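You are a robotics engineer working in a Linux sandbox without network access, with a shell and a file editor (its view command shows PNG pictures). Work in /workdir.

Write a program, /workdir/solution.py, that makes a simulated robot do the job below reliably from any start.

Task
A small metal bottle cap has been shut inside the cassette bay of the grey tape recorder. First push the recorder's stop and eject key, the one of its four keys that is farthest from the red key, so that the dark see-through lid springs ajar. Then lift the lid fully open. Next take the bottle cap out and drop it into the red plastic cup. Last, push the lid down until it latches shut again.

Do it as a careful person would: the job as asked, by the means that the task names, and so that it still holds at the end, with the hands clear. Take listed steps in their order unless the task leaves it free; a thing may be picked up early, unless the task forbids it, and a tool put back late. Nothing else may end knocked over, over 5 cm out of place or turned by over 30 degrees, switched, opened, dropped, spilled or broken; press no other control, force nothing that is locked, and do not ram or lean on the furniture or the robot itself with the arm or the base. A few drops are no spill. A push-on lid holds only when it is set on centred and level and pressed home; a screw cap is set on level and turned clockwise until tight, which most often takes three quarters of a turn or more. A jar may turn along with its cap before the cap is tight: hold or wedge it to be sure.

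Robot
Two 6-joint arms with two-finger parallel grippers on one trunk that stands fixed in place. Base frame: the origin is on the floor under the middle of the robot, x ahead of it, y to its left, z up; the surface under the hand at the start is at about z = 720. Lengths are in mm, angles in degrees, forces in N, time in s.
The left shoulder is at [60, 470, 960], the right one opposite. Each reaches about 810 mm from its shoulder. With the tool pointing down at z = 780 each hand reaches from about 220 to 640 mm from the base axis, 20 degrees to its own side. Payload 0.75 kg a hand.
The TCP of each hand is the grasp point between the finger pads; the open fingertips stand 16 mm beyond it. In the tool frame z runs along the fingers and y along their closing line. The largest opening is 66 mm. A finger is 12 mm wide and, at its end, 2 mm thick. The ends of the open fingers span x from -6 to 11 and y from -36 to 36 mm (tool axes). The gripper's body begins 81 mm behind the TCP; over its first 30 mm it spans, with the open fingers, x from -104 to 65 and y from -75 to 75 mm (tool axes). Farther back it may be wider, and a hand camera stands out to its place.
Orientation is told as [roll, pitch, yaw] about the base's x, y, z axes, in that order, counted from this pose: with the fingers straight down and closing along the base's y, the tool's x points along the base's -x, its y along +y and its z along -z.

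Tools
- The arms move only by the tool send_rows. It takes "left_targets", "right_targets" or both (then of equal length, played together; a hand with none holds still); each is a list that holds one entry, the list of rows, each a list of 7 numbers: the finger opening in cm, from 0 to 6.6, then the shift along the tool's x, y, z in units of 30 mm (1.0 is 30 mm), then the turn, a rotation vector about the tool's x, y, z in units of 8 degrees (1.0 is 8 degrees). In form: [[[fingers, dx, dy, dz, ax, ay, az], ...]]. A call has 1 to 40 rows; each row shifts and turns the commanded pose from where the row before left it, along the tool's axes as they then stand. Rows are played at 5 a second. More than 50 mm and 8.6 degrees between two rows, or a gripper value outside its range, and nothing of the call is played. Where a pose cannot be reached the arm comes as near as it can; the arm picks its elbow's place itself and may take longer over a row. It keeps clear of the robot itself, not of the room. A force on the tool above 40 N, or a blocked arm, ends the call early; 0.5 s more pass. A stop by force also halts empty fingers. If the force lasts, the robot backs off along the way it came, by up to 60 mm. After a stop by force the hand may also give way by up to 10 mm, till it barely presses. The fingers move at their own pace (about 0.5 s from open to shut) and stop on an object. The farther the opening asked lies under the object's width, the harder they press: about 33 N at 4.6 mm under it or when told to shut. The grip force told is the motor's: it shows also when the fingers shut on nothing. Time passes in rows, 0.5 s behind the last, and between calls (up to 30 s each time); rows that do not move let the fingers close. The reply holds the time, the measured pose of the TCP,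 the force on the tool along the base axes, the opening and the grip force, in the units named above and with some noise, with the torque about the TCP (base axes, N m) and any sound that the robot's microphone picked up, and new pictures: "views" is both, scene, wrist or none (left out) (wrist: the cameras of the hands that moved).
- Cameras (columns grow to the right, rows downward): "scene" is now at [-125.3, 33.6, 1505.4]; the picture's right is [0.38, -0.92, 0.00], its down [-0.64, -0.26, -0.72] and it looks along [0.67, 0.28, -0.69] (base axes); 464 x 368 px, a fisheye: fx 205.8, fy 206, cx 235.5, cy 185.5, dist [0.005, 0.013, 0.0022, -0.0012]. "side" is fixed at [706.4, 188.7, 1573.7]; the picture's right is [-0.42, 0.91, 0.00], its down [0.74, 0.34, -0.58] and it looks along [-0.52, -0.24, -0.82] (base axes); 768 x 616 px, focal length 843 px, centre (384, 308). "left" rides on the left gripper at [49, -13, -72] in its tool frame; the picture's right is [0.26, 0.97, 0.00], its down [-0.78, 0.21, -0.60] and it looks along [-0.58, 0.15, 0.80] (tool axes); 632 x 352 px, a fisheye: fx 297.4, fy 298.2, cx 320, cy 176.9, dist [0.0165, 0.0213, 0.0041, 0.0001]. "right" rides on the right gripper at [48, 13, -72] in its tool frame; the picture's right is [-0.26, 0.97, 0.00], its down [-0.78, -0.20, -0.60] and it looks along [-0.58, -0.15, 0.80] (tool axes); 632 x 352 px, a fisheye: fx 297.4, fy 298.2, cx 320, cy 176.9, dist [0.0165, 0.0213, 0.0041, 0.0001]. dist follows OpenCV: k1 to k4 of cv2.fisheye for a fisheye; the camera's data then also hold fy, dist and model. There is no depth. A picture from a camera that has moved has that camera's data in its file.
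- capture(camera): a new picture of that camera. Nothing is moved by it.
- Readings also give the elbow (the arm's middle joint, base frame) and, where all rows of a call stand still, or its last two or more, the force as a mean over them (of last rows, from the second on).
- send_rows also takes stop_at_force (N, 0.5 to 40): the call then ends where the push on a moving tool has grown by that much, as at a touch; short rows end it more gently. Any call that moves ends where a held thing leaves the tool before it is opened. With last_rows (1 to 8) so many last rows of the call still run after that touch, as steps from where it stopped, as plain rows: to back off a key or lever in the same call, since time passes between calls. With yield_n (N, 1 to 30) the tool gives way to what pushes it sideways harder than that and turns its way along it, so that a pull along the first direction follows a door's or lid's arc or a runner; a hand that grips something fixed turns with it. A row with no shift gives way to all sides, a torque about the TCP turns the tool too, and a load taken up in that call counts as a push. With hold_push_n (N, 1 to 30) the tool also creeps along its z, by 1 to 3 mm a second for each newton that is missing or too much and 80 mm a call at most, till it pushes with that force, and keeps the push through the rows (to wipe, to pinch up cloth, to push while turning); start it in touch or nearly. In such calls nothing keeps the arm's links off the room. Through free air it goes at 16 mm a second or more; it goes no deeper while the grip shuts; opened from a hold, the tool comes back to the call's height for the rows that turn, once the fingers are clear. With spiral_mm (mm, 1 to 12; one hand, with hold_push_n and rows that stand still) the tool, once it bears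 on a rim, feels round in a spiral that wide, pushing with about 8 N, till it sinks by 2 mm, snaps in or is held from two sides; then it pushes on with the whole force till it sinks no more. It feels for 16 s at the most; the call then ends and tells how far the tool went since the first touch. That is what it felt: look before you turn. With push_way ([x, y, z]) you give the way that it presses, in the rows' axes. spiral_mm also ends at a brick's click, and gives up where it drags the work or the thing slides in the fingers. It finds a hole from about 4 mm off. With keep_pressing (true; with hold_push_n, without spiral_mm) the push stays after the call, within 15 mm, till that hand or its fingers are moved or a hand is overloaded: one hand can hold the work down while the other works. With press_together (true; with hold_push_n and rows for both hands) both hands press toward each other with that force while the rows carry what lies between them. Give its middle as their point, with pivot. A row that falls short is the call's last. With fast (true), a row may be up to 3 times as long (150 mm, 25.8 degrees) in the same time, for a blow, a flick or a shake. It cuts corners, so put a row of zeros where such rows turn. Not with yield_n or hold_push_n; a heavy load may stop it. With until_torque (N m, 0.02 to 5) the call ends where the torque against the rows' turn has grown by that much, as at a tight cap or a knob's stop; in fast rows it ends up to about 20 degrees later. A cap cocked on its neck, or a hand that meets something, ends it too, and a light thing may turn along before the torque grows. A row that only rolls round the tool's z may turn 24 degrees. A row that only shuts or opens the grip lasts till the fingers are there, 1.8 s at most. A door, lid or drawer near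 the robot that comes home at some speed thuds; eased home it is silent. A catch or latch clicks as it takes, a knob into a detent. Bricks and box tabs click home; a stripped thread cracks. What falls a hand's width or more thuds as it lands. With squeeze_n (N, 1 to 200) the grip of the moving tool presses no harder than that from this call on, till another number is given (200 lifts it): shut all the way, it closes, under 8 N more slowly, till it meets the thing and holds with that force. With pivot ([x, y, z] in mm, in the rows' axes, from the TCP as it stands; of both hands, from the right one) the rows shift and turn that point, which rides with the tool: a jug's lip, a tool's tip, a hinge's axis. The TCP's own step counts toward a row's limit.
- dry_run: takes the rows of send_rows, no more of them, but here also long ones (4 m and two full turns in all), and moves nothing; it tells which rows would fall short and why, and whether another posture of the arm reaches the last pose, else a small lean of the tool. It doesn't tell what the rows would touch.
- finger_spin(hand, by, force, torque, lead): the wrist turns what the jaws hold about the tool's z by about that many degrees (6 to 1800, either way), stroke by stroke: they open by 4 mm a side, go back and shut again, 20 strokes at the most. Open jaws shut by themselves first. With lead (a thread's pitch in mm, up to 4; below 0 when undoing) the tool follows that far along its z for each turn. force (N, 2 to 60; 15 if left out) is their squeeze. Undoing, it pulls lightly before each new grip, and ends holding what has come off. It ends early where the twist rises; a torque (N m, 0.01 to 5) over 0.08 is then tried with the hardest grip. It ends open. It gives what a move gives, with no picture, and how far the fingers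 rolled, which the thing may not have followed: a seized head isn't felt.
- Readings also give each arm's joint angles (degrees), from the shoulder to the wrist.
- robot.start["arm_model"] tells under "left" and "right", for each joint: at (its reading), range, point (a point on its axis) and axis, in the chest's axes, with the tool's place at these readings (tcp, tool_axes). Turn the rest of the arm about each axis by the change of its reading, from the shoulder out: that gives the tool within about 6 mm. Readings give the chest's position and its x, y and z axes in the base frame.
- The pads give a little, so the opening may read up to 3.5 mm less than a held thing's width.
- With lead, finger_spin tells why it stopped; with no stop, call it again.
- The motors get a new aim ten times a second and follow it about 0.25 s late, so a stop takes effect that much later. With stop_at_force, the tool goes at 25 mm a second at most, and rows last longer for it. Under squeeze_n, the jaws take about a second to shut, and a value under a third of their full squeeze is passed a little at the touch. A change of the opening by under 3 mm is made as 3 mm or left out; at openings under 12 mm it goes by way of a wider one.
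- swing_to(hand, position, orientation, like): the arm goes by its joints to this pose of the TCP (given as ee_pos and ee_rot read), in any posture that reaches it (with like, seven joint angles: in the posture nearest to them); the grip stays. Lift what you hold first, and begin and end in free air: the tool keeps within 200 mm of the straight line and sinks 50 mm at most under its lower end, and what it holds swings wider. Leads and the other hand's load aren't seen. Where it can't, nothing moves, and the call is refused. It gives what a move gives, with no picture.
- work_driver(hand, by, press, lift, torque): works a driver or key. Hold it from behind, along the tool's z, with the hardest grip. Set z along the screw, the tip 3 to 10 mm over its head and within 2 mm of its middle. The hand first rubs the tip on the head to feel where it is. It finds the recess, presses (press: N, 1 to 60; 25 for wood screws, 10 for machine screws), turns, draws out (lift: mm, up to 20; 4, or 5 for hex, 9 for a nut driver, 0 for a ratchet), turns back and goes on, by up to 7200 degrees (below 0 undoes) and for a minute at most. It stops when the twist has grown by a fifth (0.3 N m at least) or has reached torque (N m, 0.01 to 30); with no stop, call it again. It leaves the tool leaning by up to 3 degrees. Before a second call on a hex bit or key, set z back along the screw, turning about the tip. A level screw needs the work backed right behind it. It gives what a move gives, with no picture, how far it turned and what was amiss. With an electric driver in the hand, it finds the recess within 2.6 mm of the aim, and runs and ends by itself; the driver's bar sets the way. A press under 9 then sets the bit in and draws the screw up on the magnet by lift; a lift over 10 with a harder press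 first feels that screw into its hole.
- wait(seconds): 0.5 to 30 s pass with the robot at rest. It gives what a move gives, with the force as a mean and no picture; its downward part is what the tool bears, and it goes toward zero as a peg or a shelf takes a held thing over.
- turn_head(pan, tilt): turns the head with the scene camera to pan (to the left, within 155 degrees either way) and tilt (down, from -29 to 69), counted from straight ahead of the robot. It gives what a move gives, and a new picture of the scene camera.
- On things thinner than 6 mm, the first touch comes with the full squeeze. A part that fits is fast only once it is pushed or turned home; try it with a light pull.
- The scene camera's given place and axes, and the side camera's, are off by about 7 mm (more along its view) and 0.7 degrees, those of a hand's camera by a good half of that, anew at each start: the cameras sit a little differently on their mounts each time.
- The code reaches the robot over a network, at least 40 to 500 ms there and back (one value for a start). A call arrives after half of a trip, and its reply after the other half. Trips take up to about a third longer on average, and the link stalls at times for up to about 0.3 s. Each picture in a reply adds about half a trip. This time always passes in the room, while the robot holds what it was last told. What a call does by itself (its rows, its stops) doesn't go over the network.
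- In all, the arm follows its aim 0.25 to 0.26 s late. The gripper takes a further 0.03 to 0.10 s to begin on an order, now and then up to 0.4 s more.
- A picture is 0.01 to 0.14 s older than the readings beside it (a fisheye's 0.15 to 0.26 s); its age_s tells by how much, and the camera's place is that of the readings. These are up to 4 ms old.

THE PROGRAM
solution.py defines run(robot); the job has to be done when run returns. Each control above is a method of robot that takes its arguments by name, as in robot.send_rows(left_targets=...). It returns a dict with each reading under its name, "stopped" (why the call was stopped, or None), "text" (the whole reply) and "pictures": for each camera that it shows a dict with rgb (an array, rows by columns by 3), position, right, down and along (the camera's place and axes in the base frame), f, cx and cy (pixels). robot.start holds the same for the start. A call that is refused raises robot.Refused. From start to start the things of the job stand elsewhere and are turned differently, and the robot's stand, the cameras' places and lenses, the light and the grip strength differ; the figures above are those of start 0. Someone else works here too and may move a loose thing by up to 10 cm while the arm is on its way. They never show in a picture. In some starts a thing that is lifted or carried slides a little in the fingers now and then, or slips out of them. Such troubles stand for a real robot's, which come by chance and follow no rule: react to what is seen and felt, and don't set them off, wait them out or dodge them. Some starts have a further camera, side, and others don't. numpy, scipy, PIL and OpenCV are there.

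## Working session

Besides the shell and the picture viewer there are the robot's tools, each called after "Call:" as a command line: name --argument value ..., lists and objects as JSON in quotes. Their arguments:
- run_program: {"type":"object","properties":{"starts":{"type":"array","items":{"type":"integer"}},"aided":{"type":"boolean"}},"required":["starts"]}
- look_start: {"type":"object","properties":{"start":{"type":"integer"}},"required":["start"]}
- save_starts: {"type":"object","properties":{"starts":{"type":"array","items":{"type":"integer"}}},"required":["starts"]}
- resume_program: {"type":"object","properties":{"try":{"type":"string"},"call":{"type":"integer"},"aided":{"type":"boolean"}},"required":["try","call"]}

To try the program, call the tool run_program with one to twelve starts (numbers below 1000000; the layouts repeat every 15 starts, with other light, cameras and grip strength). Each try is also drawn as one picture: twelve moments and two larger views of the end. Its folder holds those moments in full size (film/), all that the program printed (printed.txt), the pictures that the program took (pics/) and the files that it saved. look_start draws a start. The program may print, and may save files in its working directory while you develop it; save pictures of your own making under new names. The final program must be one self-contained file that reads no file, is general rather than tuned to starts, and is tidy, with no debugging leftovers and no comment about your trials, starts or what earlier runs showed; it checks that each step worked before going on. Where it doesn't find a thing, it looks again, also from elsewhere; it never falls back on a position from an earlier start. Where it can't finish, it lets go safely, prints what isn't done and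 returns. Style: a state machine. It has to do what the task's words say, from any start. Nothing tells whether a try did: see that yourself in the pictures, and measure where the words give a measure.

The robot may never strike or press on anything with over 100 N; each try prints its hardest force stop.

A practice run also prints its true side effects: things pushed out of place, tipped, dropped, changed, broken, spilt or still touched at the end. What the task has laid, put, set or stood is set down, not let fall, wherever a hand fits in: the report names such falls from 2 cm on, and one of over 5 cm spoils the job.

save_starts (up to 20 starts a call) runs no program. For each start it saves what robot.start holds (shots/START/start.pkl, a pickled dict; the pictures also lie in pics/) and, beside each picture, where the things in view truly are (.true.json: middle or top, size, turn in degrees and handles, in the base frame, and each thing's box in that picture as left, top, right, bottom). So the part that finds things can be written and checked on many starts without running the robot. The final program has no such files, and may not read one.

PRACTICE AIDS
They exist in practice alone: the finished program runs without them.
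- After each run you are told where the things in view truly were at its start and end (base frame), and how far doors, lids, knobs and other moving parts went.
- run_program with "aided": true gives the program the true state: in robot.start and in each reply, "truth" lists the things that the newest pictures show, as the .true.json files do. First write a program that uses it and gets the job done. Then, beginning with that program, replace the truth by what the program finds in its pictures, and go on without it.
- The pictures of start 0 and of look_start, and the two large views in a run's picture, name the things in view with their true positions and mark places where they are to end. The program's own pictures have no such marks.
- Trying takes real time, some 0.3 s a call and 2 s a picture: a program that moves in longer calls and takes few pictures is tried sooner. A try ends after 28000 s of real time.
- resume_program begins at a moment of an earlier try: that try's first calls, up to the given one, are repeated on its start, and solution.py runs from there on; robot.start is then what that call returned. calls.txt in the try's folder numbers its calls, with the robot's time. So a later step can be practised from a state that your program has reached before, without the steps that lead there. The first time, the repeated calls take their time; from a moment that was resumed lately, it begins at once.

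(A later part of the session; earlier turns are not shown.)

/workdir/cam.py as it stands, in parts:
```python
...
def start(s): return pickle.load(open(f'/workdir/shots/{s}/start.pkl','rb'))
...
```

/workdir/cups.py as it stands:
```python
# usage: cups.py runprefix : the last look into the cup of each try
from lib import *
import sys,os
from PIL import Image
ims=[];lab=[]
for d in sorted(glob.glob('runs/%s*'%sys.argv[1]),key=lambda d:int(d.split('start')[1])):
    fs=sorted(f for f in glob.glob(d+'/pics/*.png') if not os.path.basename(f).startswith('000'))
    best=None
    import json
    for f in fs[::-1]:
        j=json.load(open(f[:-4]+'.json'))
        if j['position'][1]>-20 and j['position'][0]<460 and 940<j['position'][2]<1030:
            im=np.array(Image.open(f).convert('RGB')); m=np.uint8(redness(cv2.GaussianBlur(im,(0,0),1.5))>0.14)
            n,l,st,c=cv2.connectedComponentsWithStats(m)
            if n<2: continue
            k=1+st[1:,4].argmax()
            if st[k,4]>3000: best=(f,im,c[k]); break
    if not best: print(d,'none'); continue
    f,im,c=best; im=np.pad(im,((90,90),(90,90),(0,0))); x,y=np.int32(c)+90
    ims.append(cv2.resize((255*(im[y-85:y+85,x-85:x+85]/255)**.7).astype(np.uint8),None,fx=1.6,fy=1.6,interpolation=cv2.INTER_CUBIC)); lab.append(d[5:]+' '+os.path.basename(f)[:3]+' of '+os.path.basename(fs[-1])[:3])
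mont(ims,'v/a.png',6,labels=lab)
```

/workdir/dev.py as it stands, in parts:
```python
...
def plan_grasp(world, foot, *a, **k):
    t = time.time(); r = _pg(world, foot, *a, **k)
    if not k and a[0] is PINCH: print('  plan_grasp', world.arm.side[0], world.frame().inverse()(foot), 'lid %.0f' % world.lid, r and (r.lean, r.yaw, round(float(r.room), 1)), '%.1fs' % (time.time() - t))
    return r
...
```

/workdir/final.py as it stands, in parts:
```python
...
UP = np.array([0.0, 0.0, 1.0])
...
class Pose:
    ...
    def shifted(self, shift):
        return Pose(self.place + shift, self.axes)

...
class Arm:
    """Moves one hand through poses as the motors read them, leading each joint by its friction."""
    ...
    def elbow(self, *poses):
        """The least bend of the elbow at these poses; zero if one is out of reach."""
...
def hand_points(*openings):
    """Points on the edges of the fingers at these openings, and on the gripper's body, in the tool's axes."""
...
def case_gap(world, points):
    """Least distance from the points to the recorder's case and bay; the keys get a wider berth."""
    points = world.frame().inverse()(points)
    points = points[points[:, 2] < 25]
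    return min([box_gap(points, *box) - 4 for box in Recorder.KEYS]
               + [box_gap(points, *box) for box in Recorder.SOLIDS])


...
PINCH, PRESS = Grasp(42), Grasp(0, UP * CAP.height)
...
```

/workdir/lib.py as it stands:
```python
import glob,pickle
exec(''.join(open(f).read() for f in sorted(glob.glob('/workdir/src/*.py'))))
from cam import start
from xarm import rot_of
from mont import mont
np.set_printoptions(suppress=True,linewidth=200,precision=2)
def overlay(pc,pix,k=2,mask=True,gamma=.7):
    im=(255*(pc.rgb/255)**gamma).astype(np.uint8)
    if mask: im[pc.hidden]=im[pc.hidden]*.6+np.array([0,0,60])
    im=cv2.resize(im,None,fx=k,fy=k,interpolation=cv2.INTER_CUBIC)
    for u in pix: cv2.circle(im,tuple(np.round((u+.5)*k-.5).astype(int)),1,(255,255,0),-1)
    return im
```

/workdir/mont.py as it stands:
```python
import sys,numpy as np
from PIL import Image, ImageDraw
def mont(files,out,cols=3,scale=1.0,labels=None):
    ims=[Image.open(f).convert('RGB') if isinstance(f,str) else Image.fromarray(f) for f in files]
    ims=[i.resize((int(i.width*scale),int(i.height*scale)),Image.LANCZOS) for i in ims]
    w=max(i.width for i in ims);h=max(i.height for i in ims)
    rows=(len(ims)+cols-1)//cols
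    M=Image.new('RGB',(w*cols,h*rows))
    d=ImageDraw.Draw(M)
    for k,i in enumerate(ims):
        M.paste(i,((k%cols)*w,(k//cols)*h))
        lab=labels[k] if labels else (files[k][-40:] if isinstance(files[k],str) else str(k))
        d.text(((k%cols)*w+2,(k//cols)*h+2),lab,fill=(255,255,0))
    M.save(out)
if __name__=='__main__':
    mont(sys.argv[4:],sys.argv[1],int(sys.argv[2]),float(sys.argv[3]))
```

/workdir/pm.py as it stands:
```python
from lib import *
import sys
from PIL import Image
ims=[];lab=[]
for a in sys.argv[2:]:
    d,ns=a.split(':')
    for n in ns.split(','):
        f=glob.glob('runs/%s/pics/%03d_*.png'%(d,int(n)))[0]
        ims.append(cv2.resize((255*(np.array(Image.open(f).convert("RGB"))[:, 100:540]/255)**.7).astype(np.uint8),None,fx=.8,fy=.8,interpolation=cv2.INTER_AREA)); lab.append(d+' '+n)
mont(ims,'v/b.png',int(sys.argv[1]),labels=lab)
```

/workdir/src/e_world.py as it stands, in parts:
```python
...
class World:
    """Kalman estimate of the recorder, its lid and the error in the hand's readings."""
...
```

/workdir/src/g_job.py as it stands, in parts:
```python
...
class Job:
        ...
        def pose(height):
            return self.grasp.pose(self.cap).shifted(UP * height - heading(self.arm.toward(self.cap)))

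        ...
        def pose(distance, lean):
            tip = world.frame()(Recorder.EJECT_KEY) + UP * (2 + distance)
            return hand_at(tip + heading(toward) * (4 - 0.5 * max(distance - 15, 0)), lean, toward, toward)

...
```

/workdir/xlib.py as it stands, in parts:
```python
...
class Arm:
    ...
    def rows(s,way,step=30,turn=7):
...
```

View /workdir/v/b.png

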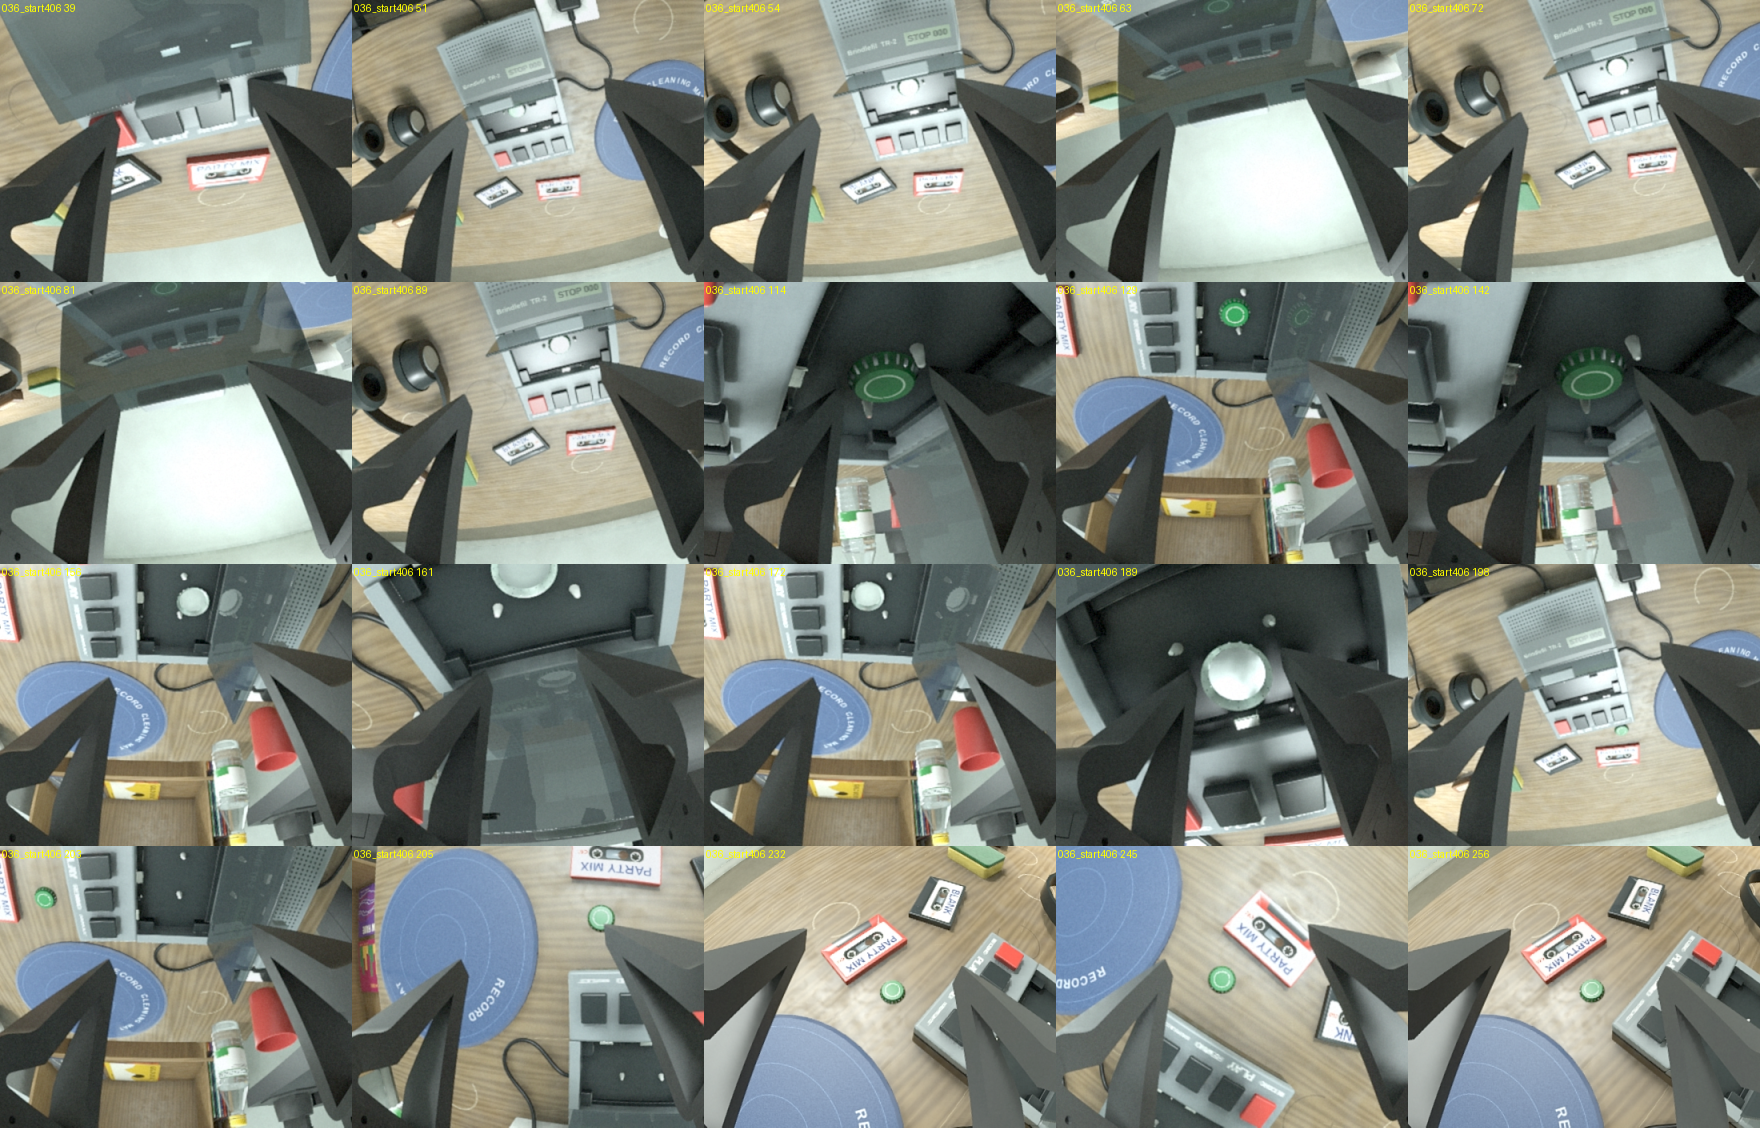

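```bash
cd /workdir && for f in $(grep -l "left the fingers\|left the tool" runs/*/printed.txt); do d=$(dirname $f); if grep -q "NDROPS\|def exp\|_drop\|forced" $d/solution.py; then t=exp; else t=plain; fi; n=$(echo $d | sed 's/.*start//'); echo "$(basename $d) L$((n%15)) $t $(grep -o '[a-z_]*: the cap has left' $f | cut -d: -f1 | tr '\n' ' ')"; done | column -c 200; cat exp5.py | head -30
```

```text
# ---- experiment: the cap is let go over the ends of the bay
DROPS = [NDROPS]; Job.VISITS = 25
_drop = Job.drop_cap
def drop_cap(self):
    if DROPS[0] <= 0 or self.arm.side != 'right': return _drop(self)
    DROPS[0] -= 1; world, arm = self.world, self.arm
    rng = np.random.default_rng(int(arm.robot.start['right_ee_pos'][0] * 10) + DROPS[0])
    foot = world.frame()([rng.uniform(14, 26), 45 * (-1) ** DROPS[0], -18])
    g = plan_grasp(world, foot + UP * 22, PINCH, lambda p: np.inf, step=10)
    if g is None: print('FORCED none'); return self.drop_cap
    pose = g.pose(foot + UP * 22)
    self.travel(raised(world, pose.shifted(UP * 70), 170)); self.go(pose.shifted(UP * 70), hold=2); world.capture(); world.track()
    self.go(pose, step=8, hold=2); arm.grip(40); self.carrying = False; self.cap = foot; print('FORCED DROP at', world.frame().inverse()(foot))
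    self.rise(170)
    return self.find_cap
drop_cap.__name__ = 'drop_cap'; Job.drop_cap = drop_capbash: column: command not found
```

```bash
cd /workdir && for f in $(grep -l "cap has left" runs/*/printed.txt); do d=$(dirname $f); if grep -q "experiment" $d/solution.py; then t=exp; else t=plain; fi; n=$(echo $d | sed 's/.*start//'); echo -n "$(basename $d) L$((n%15)) $t $(grep -o '[a-z_]*: the cap has left' $f | cut -d: -f1 | tr '\n' ' '); "; done; echo; echo; ls -d runs/0* | sed 's/.*start//' | awk '{c[$1%15]++} END{for(k=0;k<15;k++) printf "L%d:%d ",k,c[k]}'; echo; grep -h -B4 "left the tool" runs/03[0-3]*/printed.txt | grep -v "fit\|look" | cut -c1-150 | head -40
```

```text
015_start11 L11 plain ; 015_start3 L3 plain ; 018_start11 L11 plain drop_cap ; 018_start3 L3 plain take_cap ; 019_start0 L0 exp drop_cap drop_cap ; 019_start12 L12 exp drop_cap drop_cap drop_cap ; 019_start2 L2 exp drop_cap drop_cap drop_cap ; 019_start5 L5 exp drop_cap drop_cap ; 019_start8 L8 exp drop_cap ; 020_start11 L11 plain take_cap ; 021_start12 L12 exp drop_cap drop_cap drop_cap ; 021_start5 L5 exp drop_cap drop_cap drop_cap ; 021_start8 L8 exp drop_cap drop_cap drop_cap ; 021_start9 L9 exp drop_cap take_cap ; 022_start13 L13 exp drop_cap drop_cap ; 022_start3 L3 exp drop_cap ; 022_start7 L7 exp drop_cap drop_cap ; 022_start9 L9 exp drop_cap drop_cap drop_cap ; 023_start14 L14 exp drop_cap drop_cap drop_cap ; 023_start3 L3 exp drop_cap drop_cap drop_cap ; 023_start6 L6 exp drop_cap drop_cap drop_cap take_cap ; 023_start7 L7 exp drop_cap drop_cap drop_cap ; 024_start1 L1 exp drop_cap ; 024_start10 L10 exp drop_cap drop_cap drop_cap ; 024_start14 L14 exp drop_cap drop_cap drop_cap ; 025_start20 L5 plain take_cap ; 025_start30 L0 plain take_cap ; 026_start22 L7 plain drop_cap ; 026_start27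 L12 plain drop_cap ; 027_start105 L0 exp drop_cap drop_cap take_cap take_cap ; 027_start106 L1 exp take_cap drop_cap drop_cap ; 027_start107 L2 exp drop_cap drop_cap ; 027_start108 L3 exp drop_cap ; 027_start109 L4 exp drop_cap drop_cap take_cap take_cap ; 027_start110 L5 exp take_cap take_cap take_cap drop_cap drop_cap find_cup ; 027_start111 L6 exp drop_cap drop_cap ; 027_start112 L7 exp drop_cap drop_cap ; 028_start110 L5 exp drop_cap ; 028_start113 L8 exp drop_cap ; 028_start114 L9 exp drop_cap take_cap ; 028_start115 L10 exp drop_cap ; 031_start120 L0 exp take_cap take_cap ; 031_start125 L5 exp drop_cap ; 031_start134 L14 exp take_cap drop_cap ; 033_start134 L14 exp take_cap ; 033_start138 L3 exp drop_cap ; 033_start142 L7 exp drop_cap ; 034_start210 L0 plain take_cap ; 036_start405 L0 plain take_cap ; 036_start406 L1 plain take_cap take_cap drop_cap ; 036_start408 L3 plain take_cap take_cap ; 

L0:13 L1:16 L2:9 L3:19 L4:6 L5:12 L6:7 L7:11 L8:9 L9:8 L10:5 L11:7 L12:9 L13:5 L14:9 
  touch level 7.7 foot [] hand [ 16.  -44.4  -7.1]
  #87 grip (0,) {'squeeze': 6} w 28.5 F 6.6 moved [ 0.  2. -5.] 
  #88 t200 r move [ 459.8 -170.2  788. ] err [ 1.4 -0.7  0.2] w 29.1   
  #89 t201 r move [ 459.8 -170.2  848. ] err [  2.8  -1.8 -44.4] w 8.7  stopped in row 2 (right hand): the held thing left the tool; the commanded pos
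--
  touch level -0.6 foot [array([ 31.5, -29.8, -18.3])] hand [ 31.2 -28.2 -16.6]
  #147 grip (0,) {'squeeze': 6} w 29.4 F 5.8 moved [-0.3 -0.8  0.4] 
  #148 t392 r move [ 469.1 -159.7  792.7] err [2.4 0.1 3.7] w 29.7   
  #149 t393 r move [ 469.1 -159.7  852.7] err [  3.1  -1.1 -43.4] w 4.2  stopped in row 1 (right hand): the held thing left the tool; the commanded po
--
  #83 t190 r move [487.5 -99.6 887.3] err [-1.   0.4 -0.8] w 27.9   
  #84 t191 r move [510.4 -80.3 859.6] err [ 0.3 -1.5 -0.8] w 27.9   
  #86 t195 r move [509.2 -79.1 789.7] err [0.2 0.2 9.5] w 6.5  stopped in row 8 (right hand): the held thing left the tool; the commanded pose is now 
--
  #227 t731 r move [ 515.5 -197.4  771.6] err [2.7 1.  5.1] w 42.9   
  touch level 2.6 foot [array([ 26.1,  40. , -17.8])] hand [ 26.6  38.1 -12.9]
  #229 grip (0,) {'squeeze': 6} w 28.8 F 3.8 moved [-0.4 -0.4 -2.6] 
  #230 t737 r move [ 515.5 -197.5  793.1] err [-1.1 -1.5  2.6] w 7.0  stopped in row 4 (right hand): the held thing left the tool; the commanded pose 
--
  #254 t793 r move [ 518.1 -193.5  789.6] err [-0.5  0.  -0.1] w 29.4   
  #255 t795 r move [ 518.2 -193.5  849.6] err [-1.3  0.2 -0.1] w 29.4   
== drop_cap
  plan_release [363.   46.  717.3] None lean 25 turned -79 0.6s
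  #256 t800 r move [353.1  49.8 902.5] err [-0.2  0.2 -0.2] w 17.9 thud stopped in row 19 (right hand): the held thing left the tool; the commanded po
--
  touch level 0.3 foot [array([ 17.8,   0.2, -18.3])] hand [ 15.6   2.6 -14.4]
  #53 grip (0,) {'squeeze': 6} w 29.1 F 5.5 moved [1.2 0.9 0.1] 
  #54 t125 r move [ 505.8 -183.2  788.3] err [-0.8  0.9  0.6] w 29.1   
  #55 t127 r move [ 505.8 -183.2  848.3] err [ -0.5  -0.2 -10.5] w 6.1  stopped in row 4 (right hand): the held thing left the tool; the commanded pos
--
  touch level -0.3 foot [array([ 18. ,   1.6, -19.1])] hand [ 18.    5.  -14.5]
  #52 grip (0,) {'squeeze': 6} w 29.5 F 3.8 moved [-0.2 -0.5 -0.1] 
  #53 t121 r move [ 507.  -130.   790.2] err [0.2 0.2 2.1] w 29.1   
  #54 t123 r move [ 507.1 -130.   850.2] err [0.  1.1 1.7] w 29.1   
  #55 t128 r move [ 473.1 -111.4  891.7] err [-0.   0.  36.4] w 12.1 thud stopped in row 14 (right hand): the held thing left the tool; the commanded 
--
  touch level -0.2 foot [array([ 17.7,   0.8, -19.2])] hand [ 15.3   3.8 -14.9]
  #58 grip (0,) {'squeeze': 6} w 29.0 F 7.0 moved [0.5 0.9 0.1] 
  #59 t138 r move [ 456.2 -178.7  789.7] err [0.4 0.9 1. ] w 29.0   
  #60 t140 r move [ 456.2 -178.7  849.7] err [-1.1 -0.4  2.3] w 29.0   
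```

```bash
cd /workdir && cat > far.py <<'EOF'
from lib import *
import sys
class R: pass
r=R(); r.start=pickle.load(open('shots/1/start.pkl','rb'))
for side in ('right','left'):
    arm=Arm(r,side); w=World(r,arm); w.values[:5]=[490,-180,772,0,100]
    print(side,'span',arm.span,arm.limits[2])
    foot=np.array([668,-136,720.]); pts=hand_points(42,30); rows=[]
    for lean,yaw in itertools.product(range(-50,61,5),range(-180,180,5)):
        g=replace(PINCH,lean=lean,yaw=yaw); p=g.pose(foot); h=p(pts)
        room=case_gap(w,h[h[:,2]>723])
        if room<-1: continue
        e=arm.elbow(p); e2=arm.elbow(p.shifted(UP*80))
        if e>0: rows.append((round(e),round(e2),lean,yaw,round(float(room),1),round(float(h[:,2].min()-720),1)))
    rows.sort(reverse=True); print(len(rows)); print(rows[:14])
    print(plan_grasp(w,foot,PINCH,lambda p:np.inf))
EOF
python3 far.py
```

```text
right span 605.8612267940564 [ 16. 178.]
0
[]
None
left span 605.8884637015774 [ 16. 178.]
0
[]
None
```

```bash
cd /workdir && python3 cups.py 036_ ; for s in 402 411 412; do python3 - <<EOF
import glob,json,os
print('$s',' '.join('%s(%d)'%(os.path.basename(f)[:3],json.load(open(f))['position'][2]) for f in sorted(glob.glob('runs/036_start$s/pics/*right.json'))[10:]))
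EOF
done
```

```text
402 034(924) 037(897) 039(884) 049(1056) 052(973) 057(859) 060(844) 062(830) 064(824) 068(819) 079(1101) 082(1049) 085(970) 090(896) 092(868) 095(863) 097(850) 099(849) 105(954) 107(922) 113(967) 116(1048) 123(979)
411 034(918) 037(894) 039(882) 049(1051) 052(977) 057(853) 067(1090) 070(1044) 073(976) 078(846) 080(826) 083(814) 085(806) 087(803) 093(965) 096(934) 101(976) 104(1044) 111(974)
412 030(884) 033(860) 038(980) 042(923) 045(899) 047(883) 057(1052) 060(976) 065(853) 067(837) 070(823) 072(817) 074(811) 079(811) 084(811) 090(980) 093(947) 099(978) 101(1053) 109(981)
```

View /workdir/v/a.png

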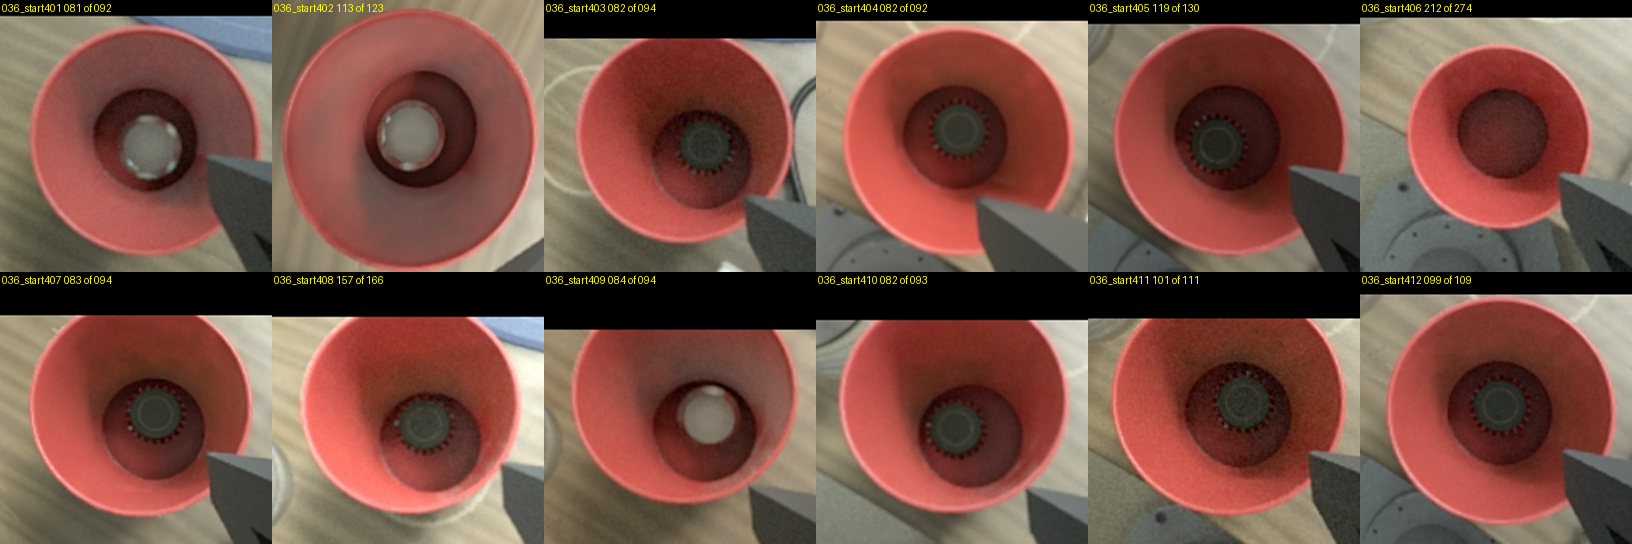

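```bash
cd /workdir && python3 pm.py 5 036_start402:57,62,64,68,85 036_start411:52,57,73,78,87; sed -n 36,52p runs/036_start411/calls.txt | tr '\n' ';'
```

```text
36 87.9 s send_rows;37 88.1 s capture;38 97.0 s send_rows;39 97.2 s capture;40 106.4 s send_rows;41 107.7 s send_rows;42 109.6 s send_rows;43 109.8 s capture;44 112.8 s send_rows;45 114.3 s send_rows;46 115.6 s send_rows;47 118.2 s send_rows;48 119.2 s swing_to;49 125.5 s send_rows;50 125.7 s capture;51 133.3 s send_rows;52 133.4 s capture;
```

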